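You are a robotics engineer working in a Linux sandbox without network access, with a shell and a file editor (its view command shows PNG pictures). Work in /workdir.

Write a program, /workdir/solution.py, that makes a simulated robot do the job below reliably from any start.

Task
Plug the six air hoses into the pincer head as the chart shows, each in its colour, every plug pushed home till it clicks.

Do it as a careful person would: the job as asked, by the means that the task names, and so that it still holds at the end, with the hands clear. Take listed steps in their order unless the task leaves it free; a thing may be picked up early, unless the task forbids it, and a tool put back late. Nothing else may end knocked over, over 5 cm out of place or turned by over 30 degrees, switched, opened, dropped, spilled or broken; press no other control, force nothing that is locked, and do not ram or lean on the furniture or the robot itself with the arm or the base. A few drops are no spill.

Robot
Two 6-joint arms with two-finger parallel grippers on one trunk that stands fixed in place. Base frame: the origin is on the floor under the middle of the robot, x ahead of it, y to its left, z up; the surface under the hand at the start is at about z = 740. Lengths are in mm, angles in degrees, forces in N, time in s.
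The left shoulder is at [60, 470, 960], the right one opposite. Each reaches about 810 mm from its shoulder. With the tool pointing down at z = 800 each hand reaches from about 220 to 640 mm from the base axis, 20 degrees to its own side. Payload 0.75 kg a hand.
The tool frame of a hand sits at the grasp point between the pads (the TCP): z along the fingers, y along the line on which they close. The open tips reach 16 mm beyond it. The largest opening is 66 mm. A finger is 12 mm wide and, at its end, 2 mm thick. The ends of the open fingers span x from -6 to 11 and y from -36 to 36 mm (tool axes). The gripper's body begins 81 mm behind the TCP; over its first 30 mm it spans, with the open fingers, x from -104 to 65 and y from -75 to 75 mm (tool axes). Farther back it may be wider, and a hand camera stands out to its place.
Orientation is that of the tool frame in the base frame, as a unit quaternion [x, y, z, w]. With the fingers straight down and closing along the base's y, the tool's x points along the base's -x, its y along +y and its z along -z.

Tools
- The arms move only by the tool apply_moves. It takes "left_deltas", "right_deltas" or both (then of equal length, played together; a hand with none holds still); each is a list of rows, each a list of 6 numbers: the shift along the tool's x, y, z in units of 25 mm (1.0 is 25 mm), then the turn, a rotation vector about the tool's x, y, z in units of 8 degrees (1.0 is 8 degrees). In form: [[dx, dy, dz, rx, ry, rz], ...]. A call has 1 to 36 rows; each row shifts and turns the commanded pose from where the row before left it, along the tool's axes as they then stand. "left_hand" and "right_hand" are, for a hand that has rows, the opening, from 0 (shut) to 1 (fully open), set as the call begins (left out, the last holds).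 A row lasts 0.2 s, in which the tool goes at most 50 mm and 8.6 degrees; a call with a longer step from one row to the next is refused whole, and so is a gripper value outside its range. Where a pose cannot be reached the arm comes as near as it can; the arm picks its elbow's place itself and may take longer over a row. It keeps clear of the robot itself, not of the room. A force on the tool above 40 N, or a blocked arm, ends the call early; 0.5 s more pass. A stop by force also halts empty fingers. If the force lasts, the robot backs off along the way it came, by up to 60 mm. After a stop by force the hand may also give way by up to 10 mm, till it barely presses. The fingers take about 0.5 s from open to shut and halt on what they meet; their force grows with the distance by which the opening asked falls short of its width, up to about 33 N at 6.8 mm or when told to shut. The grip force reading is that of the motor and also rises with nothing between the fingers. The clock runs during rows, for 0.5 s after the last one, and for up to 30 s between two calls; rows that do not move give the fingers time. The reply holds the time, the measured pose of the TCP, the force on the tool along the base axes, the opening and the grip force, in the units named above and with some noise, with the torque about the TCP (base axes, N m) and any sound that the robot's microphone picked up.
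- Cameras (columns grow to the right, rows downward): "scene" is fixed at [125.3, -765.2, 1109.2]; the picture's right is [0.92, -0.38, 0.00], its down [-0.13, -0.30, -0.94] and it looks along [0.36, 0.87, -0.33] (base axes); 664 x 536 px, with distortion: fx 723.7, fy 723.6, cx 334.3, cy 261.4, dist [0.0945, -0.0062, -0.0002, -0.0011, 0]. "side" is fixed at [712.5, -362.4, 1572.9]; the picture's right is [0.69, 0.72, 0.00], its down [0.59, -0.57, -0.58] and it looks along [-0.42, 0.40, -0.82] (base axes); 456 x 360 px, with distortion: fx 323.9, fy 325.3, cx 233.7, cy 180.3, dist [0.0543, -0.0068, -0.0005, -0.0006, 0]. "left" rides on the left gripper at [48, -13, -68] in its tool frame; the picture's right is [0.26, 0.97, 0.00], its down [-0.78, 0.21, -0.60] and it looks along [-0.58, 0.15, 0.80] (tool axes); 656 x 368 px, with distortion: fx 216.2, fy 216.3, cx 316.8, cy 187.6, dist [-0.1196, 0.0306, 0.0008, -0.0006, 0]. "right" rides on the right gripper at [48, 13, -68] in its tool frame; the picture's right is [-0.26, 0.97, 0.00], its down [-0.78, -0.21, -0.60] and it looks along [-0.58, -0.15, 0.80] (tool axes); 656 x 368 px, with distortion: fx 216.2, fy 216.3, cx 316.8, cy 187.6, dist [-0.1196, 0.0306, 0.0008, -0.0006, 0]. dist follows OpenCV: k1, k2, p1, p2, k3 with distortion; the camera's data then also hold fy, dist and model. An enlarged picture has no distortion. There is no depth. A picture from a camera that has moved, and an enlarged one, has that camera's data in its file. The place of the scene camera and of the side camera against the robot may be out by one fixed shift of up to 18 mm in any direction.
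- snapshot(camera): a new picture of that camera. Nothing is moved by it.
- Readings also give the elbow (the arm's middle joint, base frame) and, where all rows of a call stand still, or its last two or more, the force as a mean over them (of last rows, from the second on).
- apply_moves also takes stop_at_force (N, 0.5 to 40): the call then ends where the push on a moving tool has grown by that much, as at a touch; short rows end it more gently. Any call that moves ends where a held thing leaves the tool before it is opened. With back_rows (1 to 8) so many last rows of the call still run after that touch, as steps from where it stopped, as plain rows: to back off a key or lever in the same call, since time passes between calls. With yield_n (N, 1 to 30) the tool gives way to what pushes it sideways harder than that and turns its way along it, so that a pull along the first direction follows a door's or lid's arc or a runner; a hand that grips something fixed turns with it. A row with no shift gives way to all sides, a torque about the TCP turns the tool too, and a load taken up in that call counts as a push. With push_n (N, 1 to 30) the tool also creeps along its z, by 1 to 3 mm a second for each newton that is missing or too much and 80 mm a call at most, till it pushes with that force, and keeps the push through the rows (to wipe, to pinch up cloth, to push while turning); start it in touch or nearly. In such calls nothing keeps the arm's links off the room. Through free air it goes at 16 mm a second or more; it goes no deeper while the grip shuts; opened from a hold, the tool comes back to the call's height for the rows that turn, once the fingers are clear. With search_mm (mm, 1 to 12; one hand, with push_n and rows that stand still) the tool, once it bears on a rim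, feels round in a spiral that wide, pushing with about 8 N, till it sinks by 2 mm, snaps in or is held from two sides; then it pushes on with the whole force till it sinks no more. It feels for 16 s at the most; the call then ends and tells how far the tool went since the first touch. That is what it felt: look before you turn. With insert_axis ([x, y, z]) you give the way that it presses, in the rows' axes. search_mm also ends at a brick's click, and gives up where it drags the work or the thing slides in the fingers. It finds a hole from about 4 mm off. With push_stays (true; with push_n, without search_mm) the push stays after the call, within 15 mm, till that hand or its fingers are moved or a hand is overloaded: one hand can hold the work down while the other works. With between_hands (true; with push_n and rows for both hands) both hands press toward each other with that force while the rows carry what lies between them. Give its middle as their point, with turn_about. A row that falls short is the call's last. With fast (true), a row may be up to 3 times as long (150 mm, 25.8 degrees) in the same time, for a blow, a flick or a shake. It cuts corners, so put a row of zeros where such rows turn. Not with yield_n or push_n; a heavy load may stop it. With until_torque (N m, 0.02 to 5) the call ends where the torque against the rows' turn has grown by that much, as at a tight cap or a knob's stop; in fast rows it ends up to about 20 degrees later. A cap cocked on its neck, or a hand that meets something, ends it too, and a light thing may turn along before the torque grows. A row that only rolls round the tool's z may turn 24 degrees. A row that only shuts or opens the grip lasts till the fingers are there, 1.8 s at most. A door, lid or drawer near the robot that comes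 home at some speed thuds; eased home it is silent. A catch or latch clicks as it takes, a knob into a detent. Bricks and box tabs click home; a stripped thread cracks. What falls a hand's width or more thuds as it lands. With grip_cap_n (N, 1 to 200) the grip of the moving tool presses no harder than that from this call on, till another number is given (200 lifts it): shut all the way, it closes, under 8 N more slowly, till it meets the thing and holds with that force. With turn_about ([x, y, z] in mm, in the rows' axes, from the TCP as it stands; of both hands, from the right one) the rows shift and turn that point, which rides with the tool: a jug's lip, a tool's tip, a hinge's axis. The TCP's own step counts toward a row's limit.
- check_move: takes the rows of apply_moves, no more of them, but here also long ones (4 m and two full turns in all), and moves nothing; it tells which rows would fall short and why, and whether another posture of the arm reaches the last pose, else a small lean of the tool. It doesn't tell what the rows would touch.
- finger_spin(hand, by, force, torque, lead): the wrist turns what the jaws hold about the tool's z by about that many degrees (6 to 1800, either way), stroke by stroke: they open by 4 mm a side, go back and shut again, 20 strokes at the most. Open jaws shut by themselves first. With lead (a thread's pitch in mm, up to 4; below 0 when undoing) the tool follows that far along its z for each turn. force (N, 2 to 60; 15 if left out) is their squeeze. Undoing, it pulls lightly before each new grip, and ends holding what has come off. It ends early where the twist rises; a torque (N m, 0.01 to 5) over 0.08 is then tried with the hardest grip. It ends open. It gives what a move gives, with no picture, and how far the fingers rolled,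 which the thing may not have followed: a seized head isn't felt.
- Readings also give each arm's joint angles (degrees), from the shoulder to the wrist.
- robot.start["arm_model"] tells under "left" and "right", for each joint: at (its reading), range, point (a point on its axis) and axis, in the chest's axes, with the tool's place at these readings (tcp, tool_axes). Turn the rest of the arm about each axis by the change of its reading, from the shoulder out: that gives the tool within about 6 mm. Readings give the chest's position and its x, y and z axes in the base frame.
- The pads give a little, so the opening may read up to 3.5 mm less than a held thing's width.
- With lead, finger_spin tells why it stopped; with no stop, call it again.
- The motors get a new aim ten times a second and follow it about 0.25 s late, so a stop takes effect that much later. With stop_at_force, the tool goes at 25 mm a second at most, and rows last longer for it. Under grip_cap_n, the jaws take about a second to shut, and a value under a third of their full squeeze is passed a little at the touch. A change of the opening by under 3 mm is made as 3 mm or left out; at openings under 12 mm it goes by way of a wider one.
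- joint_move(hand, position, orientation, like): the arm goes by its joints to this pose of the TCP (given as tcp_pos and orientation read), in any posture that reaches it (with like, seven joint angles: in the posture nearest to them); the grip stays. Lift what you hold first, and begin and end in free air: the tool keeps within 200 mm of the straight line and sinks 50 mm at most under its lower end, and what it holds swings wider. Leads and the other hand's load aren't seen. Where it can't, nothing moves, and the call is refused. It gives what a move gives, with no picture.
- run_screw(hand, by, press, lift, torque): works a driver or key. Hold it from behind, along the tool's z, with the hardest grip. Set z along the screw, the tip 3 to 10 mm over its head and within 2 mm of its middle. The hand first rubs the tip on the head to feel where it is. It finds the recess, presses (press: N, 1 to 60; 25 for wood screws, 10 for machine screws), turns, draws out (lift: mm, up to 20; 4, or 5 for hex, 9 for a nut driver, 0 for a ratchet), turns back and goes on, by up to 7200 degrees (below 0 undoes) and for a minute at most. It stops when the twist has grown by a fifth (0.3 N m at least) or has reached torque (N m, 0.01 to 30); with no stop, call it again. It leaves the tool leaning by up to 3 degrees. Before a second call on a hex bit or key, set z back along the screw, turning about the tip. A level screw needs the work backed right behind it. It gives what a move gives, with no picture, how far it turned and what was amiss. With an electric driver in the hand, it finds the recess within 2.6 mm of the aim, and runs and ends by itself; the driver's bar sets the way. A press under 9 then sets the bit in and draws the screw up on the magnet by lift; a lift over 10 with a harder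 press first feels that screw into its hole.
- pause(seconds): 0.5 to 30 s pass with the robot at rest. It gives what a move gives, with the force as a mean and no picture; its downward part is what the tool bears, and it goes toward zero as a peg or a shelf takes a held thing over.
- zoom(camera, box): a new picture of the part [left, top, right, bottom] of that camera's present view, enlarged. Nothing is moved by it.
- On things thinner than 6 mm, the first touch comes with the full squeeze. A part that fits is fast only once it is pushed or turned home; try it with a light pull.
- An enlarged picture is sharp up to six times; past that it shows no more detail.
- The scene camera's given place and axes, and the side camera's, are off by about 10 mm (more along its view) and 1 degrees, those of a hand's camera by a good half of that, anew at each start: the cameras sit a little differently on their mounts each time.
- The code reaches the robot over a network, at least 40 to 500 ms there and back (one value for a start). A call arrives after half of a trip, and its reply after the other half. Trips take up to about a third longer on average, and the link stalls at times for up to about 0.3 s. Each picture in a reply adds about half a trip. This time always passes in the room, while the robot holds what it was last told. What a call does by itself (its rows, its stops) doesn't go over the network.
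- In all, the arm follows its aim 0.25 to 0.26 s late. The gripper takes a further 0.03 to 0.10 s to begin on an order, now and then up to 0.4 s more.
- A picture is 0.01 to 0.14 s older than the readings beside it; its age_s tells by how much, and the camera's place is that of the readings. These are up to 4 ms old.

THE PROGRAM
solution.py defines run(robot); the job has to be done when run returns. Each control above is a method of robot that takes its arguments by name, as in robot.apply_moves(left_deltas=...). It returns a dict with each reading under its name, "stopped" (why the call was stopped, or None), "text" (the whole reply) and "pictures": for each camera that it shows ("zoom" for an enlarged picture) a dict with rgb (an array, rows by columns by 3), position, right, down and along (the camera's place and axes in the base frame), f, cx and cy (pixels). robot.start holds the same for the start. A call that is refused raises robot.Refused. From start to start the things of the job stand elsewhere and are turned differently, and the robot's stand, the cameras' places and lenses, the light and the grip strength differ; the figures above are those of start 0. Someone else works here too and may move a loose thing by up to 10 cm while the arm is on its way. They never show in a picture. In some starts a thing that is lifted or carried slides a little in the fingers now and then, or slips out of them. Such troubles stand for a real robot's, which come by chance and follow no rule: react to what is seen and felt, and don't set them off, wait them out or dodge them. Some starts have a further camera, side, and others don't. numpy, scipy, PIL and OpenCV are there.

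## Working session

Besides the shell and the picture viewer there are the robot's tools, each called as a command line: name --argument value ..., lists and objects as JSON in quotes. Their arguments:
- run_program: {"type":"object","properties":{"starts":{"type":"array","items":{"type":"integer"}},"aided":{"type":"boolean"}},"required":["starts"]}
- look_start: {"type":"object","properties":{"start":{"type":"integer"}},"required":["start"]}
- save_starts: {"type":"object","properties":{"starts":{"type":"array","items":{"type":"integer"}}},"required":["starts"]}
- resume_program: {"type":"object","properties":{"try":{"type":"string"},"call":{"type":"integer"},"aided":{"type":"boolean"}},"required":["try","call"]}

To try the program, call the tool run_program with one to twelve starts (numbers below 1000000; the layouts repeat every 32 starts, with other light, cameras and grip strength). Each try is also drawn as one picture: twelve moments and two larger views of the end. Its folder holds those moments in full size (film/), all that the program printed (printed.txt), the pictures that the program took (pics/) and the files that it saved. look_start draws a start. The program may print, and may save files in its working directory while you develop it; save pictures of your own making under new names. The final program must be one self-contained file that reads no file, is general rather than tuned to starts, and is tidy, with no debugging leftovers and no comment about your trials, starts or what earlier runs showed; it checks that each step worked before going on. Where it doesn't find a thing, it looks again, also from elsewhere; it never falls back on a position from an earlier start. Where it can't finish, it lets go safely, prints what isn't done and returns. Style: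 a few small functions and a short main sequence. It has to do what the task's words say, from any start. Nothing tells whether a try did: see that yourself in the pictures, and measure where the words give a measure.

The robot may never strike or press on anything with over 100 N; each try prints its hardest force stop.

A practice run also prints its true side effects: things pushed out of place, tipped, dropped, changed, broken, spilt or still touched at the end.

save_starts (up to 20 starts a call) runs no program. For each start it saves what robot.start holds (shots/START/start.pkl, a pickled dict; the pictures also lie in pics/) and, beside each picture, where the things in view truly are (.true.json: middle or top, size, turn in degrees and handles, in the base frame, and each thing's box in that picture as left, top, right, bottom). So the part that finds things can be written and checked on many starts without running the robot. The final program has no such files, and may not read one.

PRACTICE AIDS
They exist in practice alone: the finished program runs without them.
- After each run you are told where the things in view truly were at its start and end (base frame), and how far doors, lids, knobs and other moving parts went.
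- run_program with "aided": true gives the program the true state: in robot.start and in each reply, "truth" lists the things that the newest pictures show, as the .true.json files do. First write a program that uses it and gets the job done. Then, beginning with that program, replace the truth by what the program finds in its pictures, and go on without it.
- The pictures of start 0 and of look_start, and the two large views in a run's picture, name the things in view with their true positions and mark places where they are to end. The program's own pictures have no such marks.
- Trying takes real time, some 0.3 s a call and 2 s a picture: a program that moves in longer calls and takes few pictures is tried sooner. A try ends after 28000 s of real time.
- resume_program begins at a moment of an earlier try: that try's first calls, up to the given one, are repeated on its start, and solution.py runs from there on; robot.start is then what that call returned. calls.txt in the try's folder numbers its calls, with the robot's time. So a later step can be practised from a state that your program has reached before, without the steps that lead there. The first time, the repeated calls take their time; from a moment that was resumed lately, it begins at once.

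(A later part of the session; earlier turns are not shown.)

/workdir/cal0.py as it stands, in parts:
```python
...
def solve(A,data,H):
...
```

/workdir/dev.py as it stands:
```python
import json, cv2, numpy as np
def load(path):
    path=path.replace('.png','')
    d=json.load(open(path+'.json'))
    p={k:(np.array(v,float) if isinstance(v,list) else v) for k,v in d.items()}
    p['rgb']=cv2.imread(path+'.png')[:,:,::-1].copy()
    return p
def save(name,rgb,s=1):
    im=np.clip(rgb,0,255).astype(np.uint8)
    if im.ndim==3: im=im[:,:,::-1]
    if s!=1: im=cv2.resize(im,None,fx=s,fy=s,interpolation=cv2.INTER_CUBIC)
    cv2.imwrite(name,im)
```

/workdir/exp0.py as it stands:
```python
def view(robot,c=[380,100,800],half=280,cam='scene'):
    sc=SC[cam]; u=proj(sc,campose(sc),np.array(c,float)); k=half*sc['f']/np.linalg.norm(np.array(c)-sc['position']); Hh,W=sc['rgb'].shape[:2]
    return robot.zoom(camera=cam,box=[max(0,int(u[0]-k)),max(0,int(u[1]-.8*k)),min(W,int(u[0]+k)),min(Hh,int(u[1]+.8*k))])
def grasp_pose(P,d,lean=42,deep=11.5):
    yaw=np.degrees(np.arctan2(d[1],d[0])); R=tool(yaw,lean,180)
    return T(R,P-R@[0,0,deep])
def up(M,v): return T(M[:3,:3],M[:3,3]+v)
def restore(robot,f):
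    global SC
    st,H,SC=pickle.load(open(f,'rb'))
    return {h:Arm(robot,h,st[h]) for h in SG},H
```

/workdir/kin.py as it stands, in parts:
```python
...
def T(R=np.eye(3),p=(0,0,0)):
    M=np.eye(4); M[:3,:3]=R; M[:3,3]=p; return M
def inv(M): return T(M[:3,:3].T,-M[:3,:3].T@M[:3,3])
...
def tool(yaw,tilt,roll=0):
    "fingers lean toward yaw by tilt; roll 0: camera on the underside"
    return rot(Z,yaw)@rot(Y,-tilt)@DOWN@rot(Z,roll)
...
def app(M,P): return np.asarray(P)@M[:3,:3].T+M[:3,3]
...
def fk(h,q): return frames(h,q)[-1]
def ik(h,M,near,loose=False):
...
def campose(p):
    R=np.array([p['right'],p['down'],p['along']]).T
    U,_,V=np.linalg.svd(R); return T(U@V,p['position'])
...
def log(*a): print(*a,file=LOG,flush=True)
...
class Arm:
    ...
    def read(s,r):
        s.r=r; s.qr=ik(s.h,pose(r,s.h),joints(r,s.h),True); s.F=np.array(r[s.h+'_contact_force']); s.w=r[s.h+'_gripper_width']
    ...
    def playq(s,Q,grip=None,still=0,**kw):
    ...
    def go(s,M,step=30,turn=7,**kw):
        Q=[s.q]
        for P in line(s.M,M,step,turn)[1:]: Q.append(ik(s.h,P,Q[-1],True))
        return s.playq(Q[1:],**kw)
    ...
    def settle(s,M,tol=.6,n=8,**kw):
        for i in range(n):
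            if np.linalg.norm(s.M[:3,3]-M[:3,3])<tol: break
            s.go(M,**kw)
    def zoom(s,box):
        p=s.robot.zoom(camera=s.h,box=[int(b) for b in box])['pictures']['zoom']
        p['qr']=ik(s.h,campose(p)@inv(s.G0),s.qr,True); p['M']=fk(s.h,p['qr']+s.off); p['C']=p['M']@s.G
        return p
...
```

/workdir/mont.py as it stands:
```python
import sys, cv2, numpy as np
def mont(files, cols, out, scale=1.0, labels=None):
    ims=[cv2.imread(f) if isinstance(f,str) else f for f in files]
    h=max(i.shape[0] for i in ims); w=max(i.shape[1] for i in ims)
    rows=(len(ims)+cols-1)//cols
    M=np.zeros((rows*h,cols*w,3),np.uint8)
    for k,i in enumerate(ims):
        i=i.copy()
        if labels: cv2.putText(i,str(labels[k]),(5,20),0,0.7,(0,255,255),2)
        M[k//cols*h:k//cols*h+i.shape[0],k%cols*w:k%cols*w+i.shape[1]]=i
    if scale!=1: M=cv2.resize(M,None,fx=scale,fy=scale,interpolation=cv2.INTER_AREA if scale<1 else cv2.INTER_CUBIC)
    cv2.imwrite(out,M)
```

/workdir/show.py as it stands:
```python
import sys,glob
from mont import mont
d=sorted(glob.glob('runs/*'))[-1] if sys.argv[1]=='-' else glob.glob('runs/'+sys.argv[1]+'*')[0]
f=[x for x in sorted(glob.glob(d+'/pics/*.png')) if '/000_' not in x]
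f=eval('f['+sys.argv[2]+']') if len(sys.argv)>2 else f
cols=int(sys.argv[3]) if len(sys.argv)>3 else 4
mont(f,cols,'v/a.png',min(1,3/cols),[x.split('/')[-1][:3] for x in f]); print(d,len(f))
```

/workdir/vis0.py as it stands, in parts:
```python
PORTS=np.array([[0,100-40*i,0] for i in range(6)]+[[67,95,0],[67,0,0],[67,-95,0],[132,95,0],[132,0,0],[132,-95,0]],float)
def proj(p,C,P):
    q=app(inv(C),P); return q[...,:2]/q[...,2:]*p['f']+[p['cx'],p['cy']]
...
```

View /workdir/v/a.png

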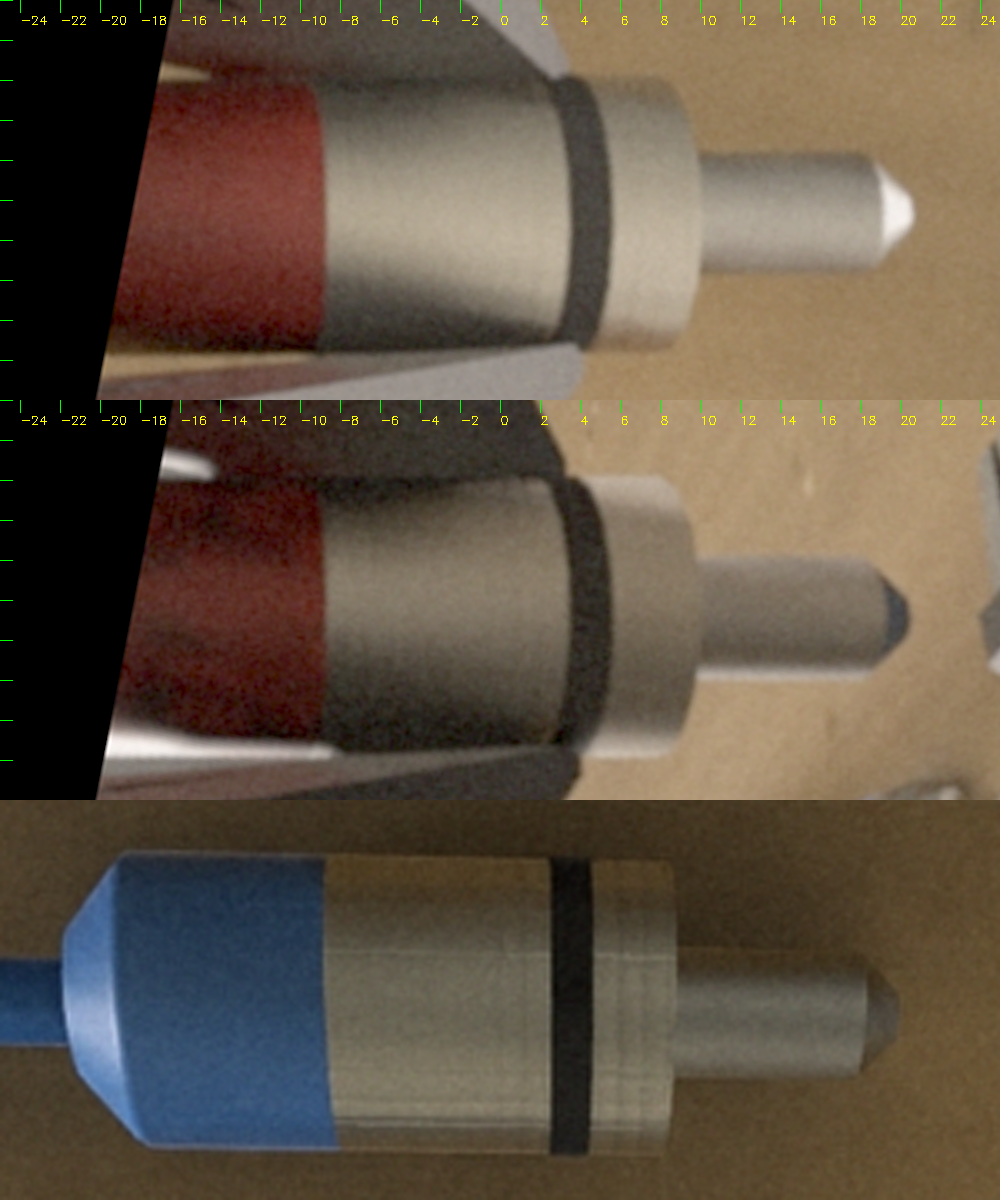

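```bash
cd /workdir; cat > vis1.py <<'E'
def unit(v): return v/np.linalg.norm(v,axis=-1,keepdims=True)
TINT={'red':np.array([1,-.6,-.4]),'blue':np.array([-.8,0,.8])}
def logs(p):
    if 'log' not in p: p['log']=np.log(cv2.GaussianBlur(p['rgb'].astype(np.float32),(0,0),.8)+8)
    return p['log']
def sample(img,uv):
    u=uv.reshape(-1,uv.shape[-2],2).astype(np.float32)
    out=cv2.remap(img,u[...,0],u[...,1],cv2.INTER_LINEAR,borderMode=cv2.BORDER_CONSTANT,borderValue=(np.nan,)*3)
    return out.reshape(uv.shape[:-1]+img.shape[2:])
def surface(eye,c,d,S):
    "S rows: along the axis, radius, place across the visible side (-1..1)"
    c=np.asarray(c)[...,None,:]; d=np.asarray(d)[...,None,:]
    v=eye-c; v=v-(v*d).sum(-1,keepdims=True)*d; D=np.linalg.norm(v,axis=-1,keepdims=True); u=v/D; w=np.cross(d,u)
    s,r,t=S[:,:1],S[:,1:2],S[:,2:3]
    a=np.arcsin(np.clip(t,-1,1))*(1-2/np.pi*np.arcsin(np.minimum(r/D,1)))
    return c+s*d+r*(np.cos(a)*u+np.sin(a)*w)
RB=6.9
def edge_model(held):
    E=[]
    arc=np.linspace(-.75,.75,9)
    for s,k,sg in((-9,0,-1),(3,1,1),(5,1,-1)): E+=[(s,RB,t,sg,0,k) for t in arc]
    for t in(-1,1):
        E+=[(s,RB,t,0,1,2) for s in(6,7,8)]+[(s,2.95,t,0,1,2) for s in np.arange(11.5,18.6,1)]+[(s,2.95-.9*(s-19),t,.67,.75,2) for s in(19.6,20.3)]
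        if not held: E+=[(s,RB,t,0,-1,0) for s in np.arange(-17,-9.5,1.5)]+[(s,RB,t,0,1,2) for s in(-6,-3,0,4)]+[(s,RB+s+18,t,.7,-.7,0) for s in(-19,-20)]
    E+=[(21,1.1,t,1,0,2) for t in(-.6,.6)]
    return np.array(E,float)
def fit_plug(p,C,colour,c,d,prior=(4,4,4,12),held=False,reach=3.,dbg=None):
    E=edge_model(held); L=logs(p); eye=C[:3,3]; kind=E[:,5]
    c0,d0=np.array(c,float),unit(np.array(d,float)); b1=unit(np.cross(d0,eye-c0)); b2=np.cross(d0,b1)
    place=lambda x:(c0+x[:3],unit(d0+np.radians(x[3])*b1+np.radians(x[4])*b2))
    pts=lambda x,S=E:proj(p,C,surface(eye,*place(x),S))
    px=p['f']/np.linalg.norm(c0-eye); x=np.zeros(5)
    W=prior(place) if callable(prior) else np.diag(1/np.array(list(prior)+[prior[3]],float))
    step=max(1.2,.22*px)
    for sig in np.geomspace(reach*px/2,max(.6,.1*px),9):
        u=pts(x); tang=np.where((E[:,4]==0)[:,None]&(E[:,1:2]>2),[0,0,.02],np.c_[E[:,4],-E[:,3],0*kind]*.1)
        t=unit(pts(x,E[:,:3]+tang)-u+1e-9); n=t[:,::-1]*[1,-1]
        n*=np.sign(((pts(x,E[:,:3]+.1*np.c_[E[:,3:5],0*kind])-u)*n).sum(1))[:,None]
        k=np.linspace(-2.5*sig,2.5*sig,31); g=0
        for side in(-.4*px,0,.4*px):
            q=u[:,None]+k[None,:,None]*n[:,None]+side*t[:,None]
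            g=g+(sample(L,q+step*n[:,None])-sample(L,q-step*n[:,None]))/3
        g=np.nan_to_num(g)
        e=np.select([kind[:,None]==0,kind[:,None]==1],[g@TINT[colour]/.45,-g.mean(2)/.45],np.linalg.norm(g,axis=2)/.5).clip(0)
        w=e**4/(1+e.max(1,keepdims=True)**4*1)*np.exp(-.5*(k/sig)**2)
        m=(w@k)/(w.sum(1)+1e-12); conf=w.max(1)/(w.max(1)+.02)*np.where(kind==2,.6,1)
        J=np.stack([((pts(x+h)-u)*n).sum(1)/.05 for h in np.eye(5)*.05],1)
        dx=np.zeros(5)
        for _ in range(3):
            ww=conf/(1+((m-J@dx)/sig)**2)/max(.5,sig/2)**2
            dx=np.linalg.solve(J.T*ww@J+W.T@W,J.T*ww@m-W.T@W@x)
        x+=dx
    near=e[:,9:22].max(1)
    if dbg is not None:
        for a,cf,mm,nn in zip(pts(x),conf,m,n): cv2.circle(dbg,tuple((a*16).astype(int)),16,(0,255,0) if cf>.3 else (255,0,255),-1,8,4)
    return *place(x),float(np.mean(near[kind<2]>.5)),float(np.mean(near[kind==2]>.25))
E
cat > t2.py <<'E'
from kin import *
from dev import *
exec(open('vis0.py').read());exec(open('vis1.py').read())
from mont import mont
st,H,SC=pickle.load(open('runs/008_start6/st.pkl','rb')); off,G0,G=st['left']
ims=[]
for n in ('062','066','073','078'):
    p=load(f'runs/009_start6/pics/{n}_zoom.png'); im=p['rgb'].copy()
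    d=np.array([np.cos(np.radians(42)),0,np.sin(np.radians(42))]); c=np.array([0,0,11.5])+6*d
    for dc in ([2,1,-2],[-1,-1,3],[0,0,0]):
        c1,d1,*s=fit_plug(p,G,'red',c+dc,d,held=True,dbg=im if dc[0]==0 else None)
        print(n,c1-c,np.degrees([np.arctan2(d1[2],d1[0]),d1[1]]),'tip',c1+21*d1-c-21*d,s)
    ims.append(im[:,:,::-1])
for n,P in (('049',[(420,207,-8,'red'),(472,164,-23,'red'),(320,190,-24,'blue'),(512,146,-23,'red')]),('056',[(420,207,-8,'red')])):
    p=load(f'runs/009_start6/pics/{n}_zoom.png'); im=p['rgb'].copy()
    C=fk('left',ik('left',campose(p)@inv(G0),np.array([17,30,110,60,50,50.]))+off)@G
    for x,y,a,col in P:
        a=np.radians(a); c1,d1,*s=fit_plug(p,C,col,[x,y,747],[np.sin(a),-np.cos(a),0],dbg=im,prior=(4,4,10,12)); print(n,c1,np.degrees([np.arctan2(d1[0],-d1[1]),d1[2]]),s)
    ims.append(im[:,:,::-1])
mont(ims,3,'v/a.png')
E
time python3 t2.py
```

```text
062 [-3.21  0.15  4.33] [37.61  0.46] tip [-2.18  0.32  3.09] [1.0, 0.7857142857142857]
062 [-3.23  0.16  4.41] [37.47  0.44] tip [-2.17  0.32  3.13] [1.0, 0.75]
062 [-3.22  0.16  4.36] [37.54  0.45] tip [-2.17  0.32  3.11] [1.0, 0.7857142857142857]
066 [-3.18  0.17  4.81] [35.26 -0.17] tip [-1.64  0.11  2.88] [1.0, 1.0]
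066 [-3.2   0.18  4.86] [35.2  -0.18] tip [-1.65  0.11  2.92] [1.0, 1.0]
066 [-3.19  0.17  4.83] [35.24 -0.17] tip [-1.64  0.11  2.89] [1.0, 1.0]
073 [-3.24  0.2   4.72] [36.33 -0.77] tip [-1.93 -0.08  3.11] [1.0, 1.0]
073 [-3.26  0.21  4.77] [36.28 -0.75] tip [-1.94 -0.07  3.14] [1.0, 1.0]
073 [-3.25  0.2   4.74] [36.31 -0.76] tip [-1.94 -0.07  3.12] [1.0, 1.0]
078 [-3.24  0.21  4.81] [35.99 -0.89] tip [-1.86 -0.11  3.09] [1.0, 0.9642857142857143]
078 [-3.27  0.21  4.86] [35.93 -0.87] tip [-1.87 -0.11  3.13] [1.0, 0.9285714285714286]
078 [-3.25  0.21  4.83] [35.97 -0.88] tip [-1.86 -0.11  3.11] [1.0, 0.9285714285714286]
049 [422.23 205.35 742.19] [-14.01  -4.65] [0.975609756097561, 0.7222222222222222]
049 [475.42 161.17 742.76] [-33.34  -5.23] [0.8536585365853658, 0.8055555555555556]
049 [323.67 188.2  747.77] [-25.85  -3.48] [1.0, 1.0]
049 [518.31 141.97 739.81] [-30.37  -9.3 ] [0.6341463414634146, 0.8611111111111112]
056 [423.   204.31 742.11] [-8.91  2.24] [0.9024390243902439, 0.5833333333333334]
real	0m1.144s
user	0m0.862s
sys	0m0.185s
```

View /workdir/v/a.png

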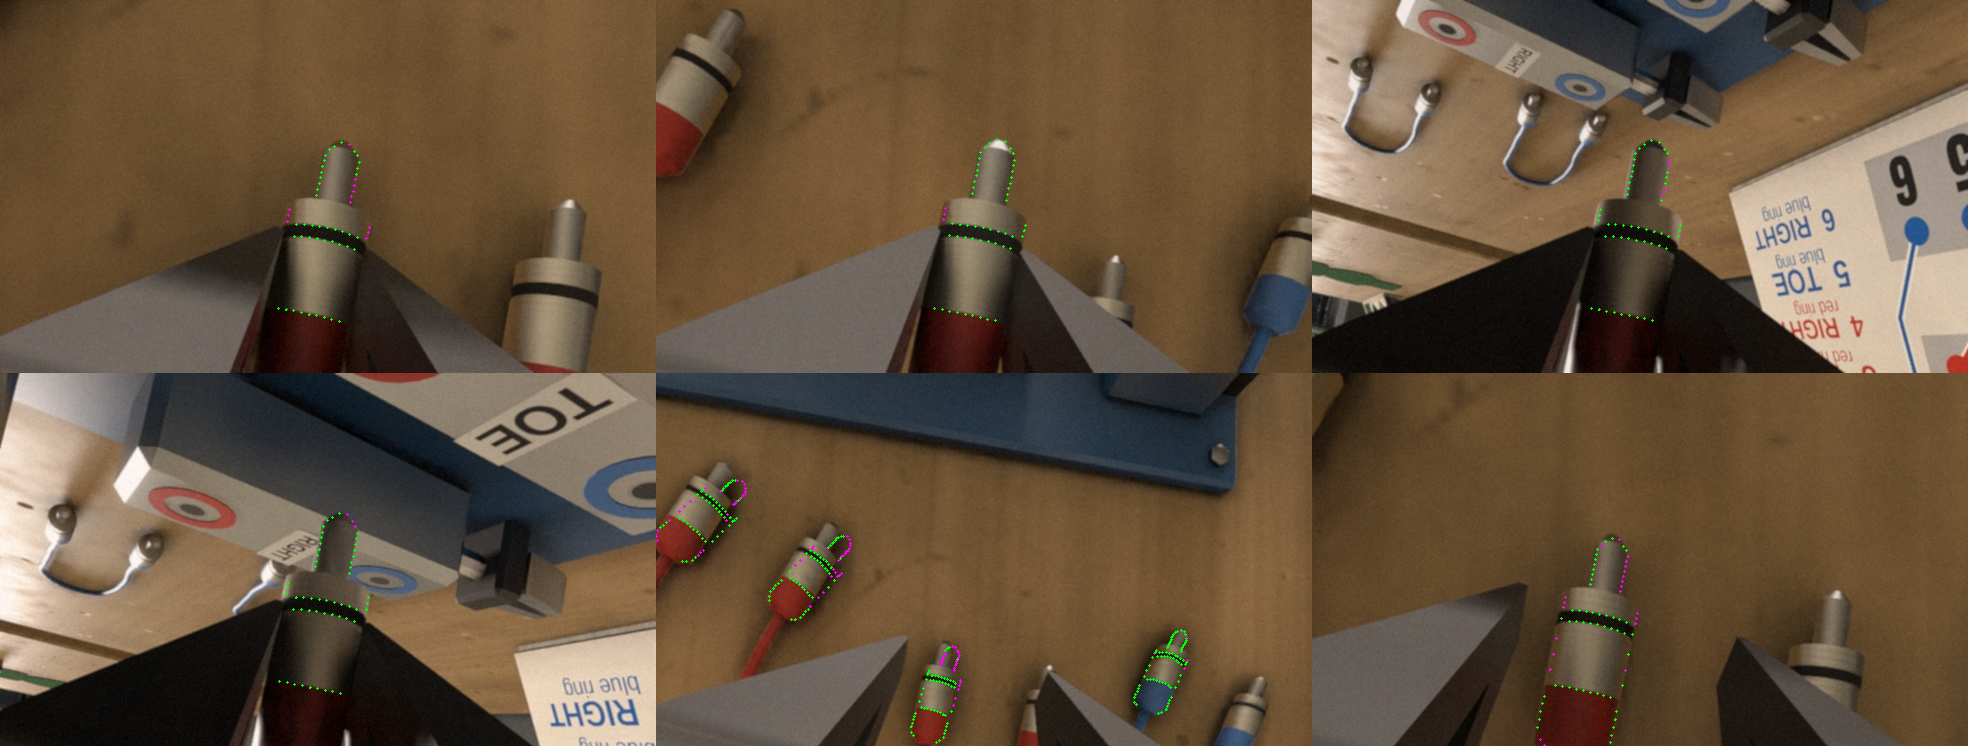

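```bash
cd /workdir; tail -1 runs/009_start6/calls.txt; cat >> exp0.py <<'E'
def aim(c,d,tip,yaw):
    "tool pose that stands the held plug upright with its tip at tip"
    R=tool(yaw,90-np.degrees(np.arctan2(d[2],d[0])))
    v=R@d; R=cv2.Rodrigues(np.cross(v,-Z))[0]@R
    return T(R,tip-R@(c+21*d))
def lookat(a,P,half,n=None):
    C=a.M@a.G; u=proj(dict(f=216.2,cx=316.8,cy=187.6),a.M@a.G0,app(a.M@a.G0@inv(C),P))
    k=max(55,half*216/np.linalg.norm(P-C[:3,3])); u=np.clip(u,[k,.56*k],[656-k,368-.56*k])
    return a.zoom([u[0]-k,u[1]-.56*k,u[0]+k,u[1]+.56*k])
E
cat kin.py vis0.py vis1.py cal0.py exp0.py > solution.py; cat >> solution.py <<'E'
def run(robot):
    A,H=restore(robot,'/workdir/runs/008_start6/st.pkl'); a=A['left']
    e=lambda t:np.array([np.cos(np.radians(t)),0,np.sin(np.radians(t))])
    c=np.array([0,0,11.5])+6*e(42)+[-1.6,.1,2.4]; d=e(39)
    P=app(H,PORTS[7])
    M=aim(c,d,P+[0,0,5],-70)
    a.go(up(M,[0,0,6])); a.settle(M)
    lookat(a,P+[0,0,14],45); view(robot,P,60,'side')
    r=a.playq([],still=2,push_n=22,search_mm=5,insert_axis=list(d)); log(r['text'])
    lookat(a,P+[0,0,14],45); view(robot,P,60,'side')
    a.playq([],still=2)
E
```

```text
61 136.1 s zoom
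```

resume_program --try "runs/009_start6" --call 61 --aided true

```text
start 6: the program ran to its end; ended at 170 s after 15 calls; force stops 0; side effects: wh plug1b is still touched; picture: runs/010_start6/film.png
truly, at the start (base frame, mm): blue air hose middle [341.0, 289.0, 743.0]; blue hose plug middle [280.0, 208.0, 747.0], turned -25.0 degrees; blue hose plug middle [320.0, 190.0, 747.0], turned -24.0 degrees; red air hose middle [413.0, 308.0, 743.0]; red hose plug middle [376.0, 214.0, 747.0], turned -8.0 degrees; red hose plug middle [420.0, 207.0, 747.0], turned 172.0 degrees; red air hose middle [531.0, 245.0, 743.0]; red hose plug middle [472.0, 164.0, 747.0], turned -23.0 degrees; red hose plug middle [512.0, 146.0, 747.0], turned 156.0 degrees; red air hose middle [255.0, -331.0, 743.0]; red hose plug middle [254.0, -230.0, 747.0], turned 166.0 degrees; red hose plug middle [298.0, -239.0, 747.0], turned 167.0 degrees; blue air hose middle [409.0, -411.0, 743.0]; blue hose plug middle [382.0, -314.0, 747.0], turned 172.0 degrees; blue hose plug middle [426.0, -311.0, 747.0], turned 3.0 degrees; blue air hose middle [527.0, -355.0, 743.0]
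truly, at the end (base frame, mm): blue air hose middle [341.0, 289.0, 743.0]; blue hose plug middle [280.0, 208.0, 747.0], turned -25.0 degrees; blue hose plug middle [320.0, 190.0, 747.0], turned -24.0 degrees; red air hose middle [468.0, 0.0, 817.0]; red hose plug middle [427.0, 119.0, 752.0], turned 72.0 degrees; red hose plug middle [396.0, -45.0, 802.0], turned 101.0 degrees; red air hose middle [531.0, 245.0, 743.0]; red hose plug middle [472.0, 164.0, 747.0], turned -23.0 degrees; red hose plug middle [512.0, 146.0, 747.0], turned 156.0 degrees; red air hose middle [255.0, -331.0, 743.0]; red hose plug middle [254.0, -230.0, 747.0], turned 166.0 degrees; red hose plug middle [298.0, -239.0, 747.0], turned 167.0 degrees; blue air hose middle [409.0, -411.0, 743.0]; blue hose plug middle [382.0, -314.0, 747.0], turned 172.0 degrees; blue hose plug middle [426.0, -311.0, 747.0], turned 3.0 degrees; blue air hose middle [527.0, -355.0, 743.0]
```

```bash
cd /workdir; python3 show.py - : 2; cat runs/010*/log.txt | grep -v ^right
```

```text
runs/010_start6 5
l 137.8 p [403.5 -46.1 832.2] e [-1.8 -6.1  2.1] [-0.3 -0.1 -0.3] F [ 0.7 -1.9 -0.6] q [  52.   40.   90.   89.   14. -101.] w 12.6 33.0 
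l 138.9 p [407.5 -40.1 829.1] e [ 2.1 -0.1  5. ] [-0.3 -0.4  0.2] F [ 0.9 -2.2  1.6] q [  51.   40.   90.   93.   14. -105.] w 12.6 33.1 
l 140.1 p [406.6 -38.8 824.4] e [1.2 1.1 0.3] [-0.3 -0.   0.3] F [ 0.3 -1.6  1.9] q [  51.   41.   91.   95.   14. -107.] w 12.6 33.6 
l 141.3 p [405.4 -37.1 821.6] e [ 0.   2.8 -2.5] [0.5 0.2 0.3] F [-2.1  2.8  3. ] q [  51.   41.   91.   92.   14. -105.] w 12.6 33.3 
l 142.5 p [404.7 -37.8 820.9] e [-0.7  2.1 -3.2] [0.3 0.7 0.1] F [-3.4  3.5  3.8] q [  51.   41.   91.   92.   15. -104.] w 12.6 32.8 
l 143.7 p [405.2 -38.4 821.8] e [-0.1  1.5 -2.3] [ 0.3  0.1 -0.3] F [-3.6  5.6  1.9] q [  51.   41.   91.   92.   15. -105.] w 12.6 33.2 
l 144.8 p [406.6 -39.6 823.1] e [ 1.3  0.3 -1. ] [ 0.2 -0.   0.2] F [-2.4  4.4  1.3] q [  51.   41.   90.   92.   14. -104.] w 12.6 33.0 
l 146.1 p [405.7 -41.7 824.2] e [ 0.4 -1.7  0.1] [-0.1 -0.3  0.3] F [ 0.4  1.8 -0.6] q [  51.   41.   90.   94.   14. -106.] w 12.6 33.4 
l 147.3 p [403.2 -43.  824.7] e [-2.1 -3.   0.6] [-0.3 -0.1 -0.5] F [ 0.6 -1.7 -0.6] q [  52.   41.   90.   94.   15. -106.] w 12.6 33.0 
l 167.2 p [400.7 -39.8 812.5] e [0. 0. 0.] [0. 0. 0.] F [ 6.8 -6.6  9.2] q [  51.   42.   93.  118.   18. -131.] w 12.4 33.5  the left tool went since the first touch: [-3.3, 4.2, -4.1]
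time_s: 167.2
left_tcp_pos: [392.6, -44.3, 809.6]
left_orientation: [0.521, 0.72, -0.271, 0.37]
left_contact_force: [6.8, -6.6, 9.2]
left_mean force: [-0.39, -0.84, 9.08]
left_wrist_torque: [-0.03, -0.08, -0.01]
left_gripper_width: 12.4
left_gripper_force: 33.5
left_joint angles: [51.9, 42.7, 0.0, 93.0, 117.0, 18.3, -130.0]
left_elbow: [213.0, 276.1, 1140.0]
left joints allow a turn about the tool's z of: [40.0, -300.0]
the left tool went since the first touch: [-3.3, 4.2, -4.1]
chest position: [-0.1, -0.1, 960.1]
chest axes: [[1.0, 0.0, 0.0001], [0.0, 1.0, 0.0001], [-0.0001, -0.0001, 1.0]]
l 169.9 p [400.3 -39.4 812.4] e [0. 0. 0.] [0. 0. 0.] F [ 3.9 -4.1 10.7] q [  51.   42.   93.  118.   18. -131.] w 12.4 33.1 
```

View /workdir/v/a.png

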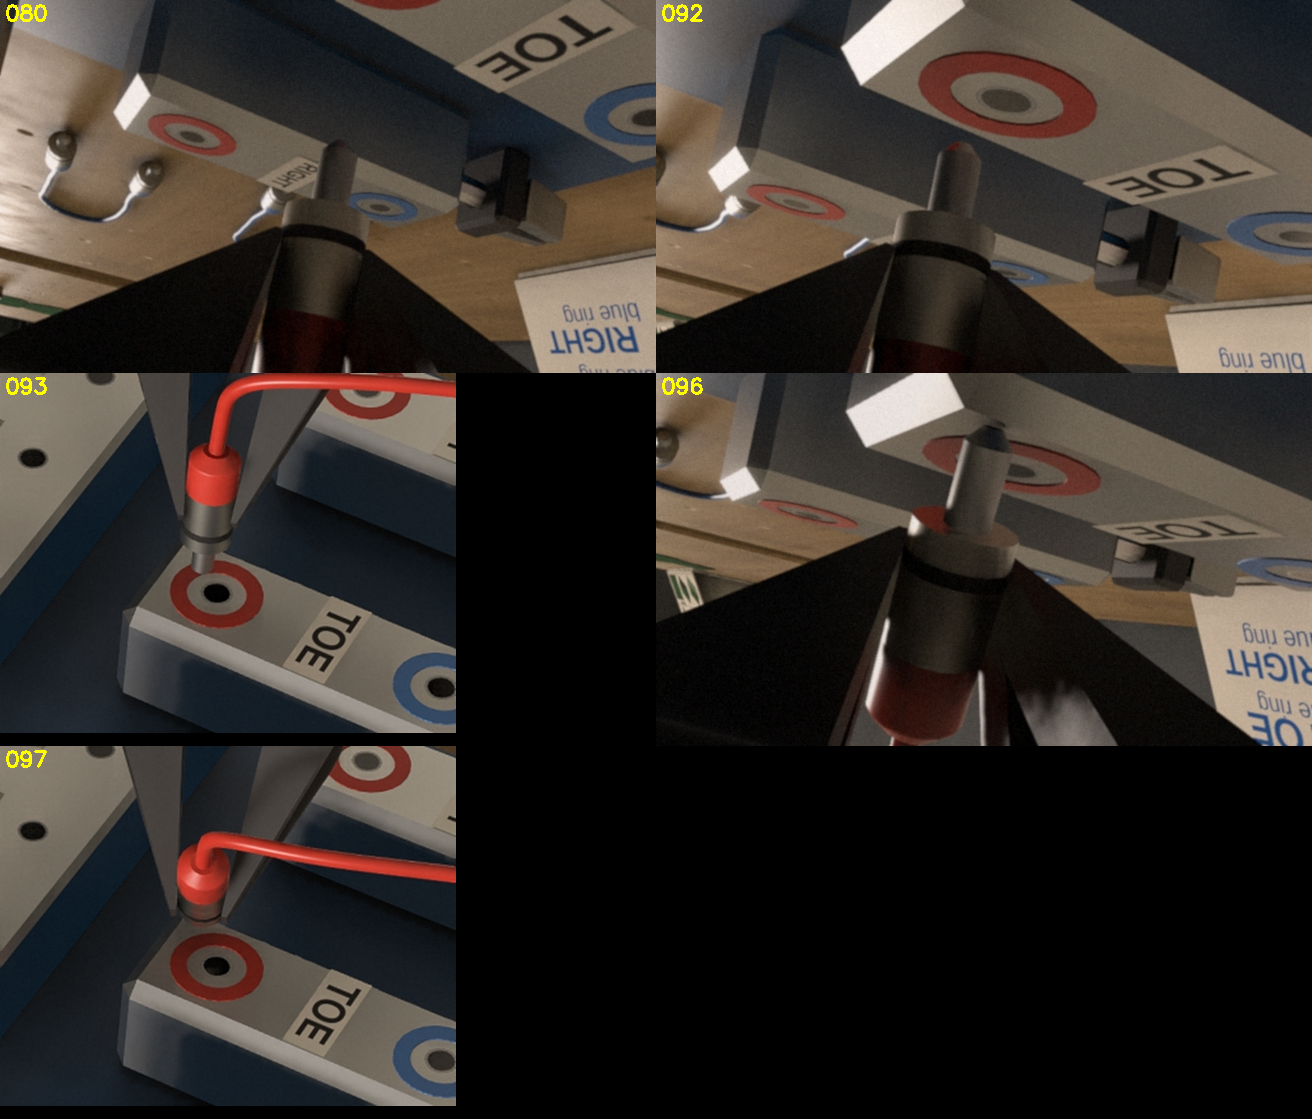

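```bash
cd /workdir; ls; cat kin.py
```

```text
base.py
cal0.py
dev.py
exp0.py
kin.py
log.txt
m1.py
mont.py
pics
runs
shots
show.py
solution.py
start0
t.py
t2.py
v
vis0.py
vis1.py
import numpy as np, cv2, pickle, time
from scipy.spatial.transform import Rotation as Rot
from scipy.optimize import least_squares
np.set_printoptions(suppress=True,precision=2,linewidth=160)
def T(R=np.eye(3),p=(0,0,0)):
    M=np.eye(4); M[:3,:3]=R; M[:3,3]=p; return M
def inv(M): return T(M[:3,:3].T,-M[:3,:3].T@M[:3,3])
def rot(axis,deg):
    return cv2.Rodrigues(np.radians(deg)*np.asarray(axis,float))[0]
X,Y,Z=np.eye(3)
DOWN=np.diag([-1.,1,-1])
def tool(yaw,tilt,roll=0):
    "fingers lean toward yaw by tilt; roll 0: camera on the underside"
    return rot(Z,yaw)@rot(Y,-tilt)@DOWN@rot(Z,roll)
def vec(M): return np.r_[M[:3,3],np.degrees(cv2.Rodrigues(M[:3,:3])[0].ravel())]
def mat(v): return T(cv2.Rodrigues(np.radians(np.asarray(v[3:],float)))[0],v[:3])
def app(M,P): return np.asarray(P)@M[:3,:3].T+M[:3,3]
def pose(r,h): return T(Rot.from_quat(r[h+'_orientation']).as_matrix(),r[h+'_tcp_pos'])
def joints(r,h): return np.delete(np.array(r[h+'_joint angles'],float),2)
UP,FORE,HAND=np.hypot(300,60),300.,199.7
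LO=np.array([-175,-104,2,-175,-105,-175.]);HI=np.array([175,70,178,175,126,175.])
SG={'left':-1,'right':1}
def frames(h,q):
    s=SG[h]
    A=T(rot(Z,s*q[0]),[60,-s*470,960]); B=A@T(rot(Y,q[1])); C=B@T(rot(Y,q[2]),[60,0,300])
    D=C@T(rot(Z,s*q[3]),[0,0,FORE]); E=D@T(rot(Y,q[4])); F=E@T(rot(Z,s*q[5]),[0,0,HAND])
    return A,B,C,D,E,F
def fk(h,q): return frames(h,q)[-1]
def ik(h,M,near,loose=False):
    s=SG[h]; w=M[:3,3]-HAND*M[:3,2]-[60,-s*470,960]
    d=np.linalg.norm(w)
    if d>UP+FORE-1 and not loose: return None
    d=min(d,UP+FORE-.01)
    a=np.degrees(np.arctan2(w[1],w[0]))
    el=np.degrees(np.arctan2(np.hypot(w[0],w[1]),w[2]))
    up=el-np.degrees(np.arccos((UP**2+d*d-FORE**2)/(2*UP*d))); fo=el+np.degrees(np.arccos((FORE**2+d*d-UP**2)/(2*FORE*d)))
    q2=up-np.degrees(np.arctan2(60,300))
    R=(rot(Z,a)@rot(Y,fo)).T@M[:3,:3]
    b=np.degrees(np.arccos(np.clip(R[2,2],-1,1))); a4=np.degrees(np.arctan2(R[1,2],R[0,2])); a6=np.degrees(np.arctan2(R[2,1],-R[2,0]))
    c=[]
    for w3 in (np.array([s*a4,b,s*a6]),np.array([s*a4+180,-b,s*a6+180])):
        c.append(np.r_[s*a,q2,fo-q2,near[3:]+(w3-near[3:]+180)%360-180])
    return min(c,key=lambda q:abs(q-near)[3:].sum())
def margin(q): return -99 if q is None else min((q-LO).min(),(HI-q).min())
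def rows_through(poses):
    out=[]
    for a,b in zip(poses,poses[1:]): out.append([float(x) for x in vec(inv(a)@b)/[25,25,25,8,8,8]])
    return out
def line(A,B,step=30,turn=7):
    rv=vec(inv(A)@B); n=int(max(1,np.ceil(np.linalg.norm(rv[:3])/step),np.ceil(np.linalg.norm(rv[3:])/turn)))
    return [A@mat(rv*k/n) for k in range(n+1)]
def jpath(h,q0,q1,step=30,turn=7):
    for n in range(1,200):
        if abs(q1-q0).max()/n>12: continue
        P=[fk(h,q0+(q1-q0)*k/n) for k in range(n+1)]
        r=np.array(rows_through(P))
        if np.linalg.norm(r[:,:3],axis=1).max()*25<=step and np.linalg.norm(r[:,3:],axis=1).max()*8<=turn: return P

def campose(p):
    R=np.array([p['right'],p['down'],p['along']]).T
    U,_,V=np.linalg.svd(R); return T(U@V,p['position'])
LOG=open('log.txt','a')
def log(*a): print(*a,file=LOG,flush=True)
NOM=np.array([40,10,80,0,60,0.])
class Arm:
    def __init__(s,robot,h,st=None):
        s.robot=robot; s.h=h; s.s=SG[h]; s.off=np.zeros(6)
        if st: s.off,s.G0,s.G=st
        else: s.G0=inv(pose(robot.start,h))@campose(robot.start['pictures'][h]); s.G=s.G0
        s.read(robot.start)
    def read(s,r):
        s.r=r; s.qr=ik(s.h,pose(r,s.h),joints(r,s.h),True); s.F=np.array(r[s.h+'_contact_force']); s.w=r[s.h+'_gripper_width']
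    @property
    def q(s): return s.qr+s.off
    @property
    def M(s): return fk(s.h,s.q)
    def playq(s,Q,grip=None,still=0,**kw):
        rows=rows_through([fk(s.h,q-s.off) for q in [s.q]+list(Q)])+[[0]*6]*still
        for i in range(0,len(rows),36):
            a={s.h+'_deltas':rows[i:i+36]}
            if grip is not None: a[s.h+'_hand']=grip/66
            r=s.robot.apply_moves(**a,**kw); s.read(r)
        odd=[l for l in r['text'].split('\n') if not l.startswith(('time_s','left_','right_','chest','left joints','right joints'))]
        e=s.M@inv(fk(s.h,Q[-1])) if len(Q) else np.eye(4)
        log(s.h[0],r['time_s'],'p',s.M[:3,3].round(1),'e',(app(e,s.M[:3,3])-s.M[:3,3]).round(1),vec(e)[3:].round(1),'F',s.F,'q',s.q.round(0),'w',s.w,r[s.h+'_gripper_force'],r['stopped'] or '',*odd)
        return r
    def go(s,M,step=30,turn=7,**kw):
        Q=[s.q]
        for P in line(s.M,M,step,turn)[1:]: Q.append(ik(s.h,P,Q[-1],True))
        return s.playq(Q[1:],**kw)
    def jgo(s,M,near=None,step=30,turn=7,**kw):
        q1=ik(s.h,M,s.q if near is None else np.array(near,float))
        assert margin(q1)>0,q1
        n=len(jpath(s.h,s.q,q1,step,turn))
        return s.playq(np.linspace(s.q,q1,n)[1:],**kw)
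    def settle(s,M,tol=.6,n=8,**kw):
        for i in range(n):
            if np.linalg.norm(s.M[:3,3]-M[:3,3])<tol: break
            s.go(M,**kw)
    def zoom(s,box):
        p=s.robot.zoom(camera=s.h,box=[int(b) for b in box])['pictures']['zoom']
        p['qr']=ik(s.h,campose(p)@inv(s.G0),s.qr,True); p['M']=fk(s.h,p['qr']+s.off); p['C']=p['M']@s.G
        return p
    def snap(s): return s.robot.snapshot(camera=s.h)['pictures'][s.h]
```

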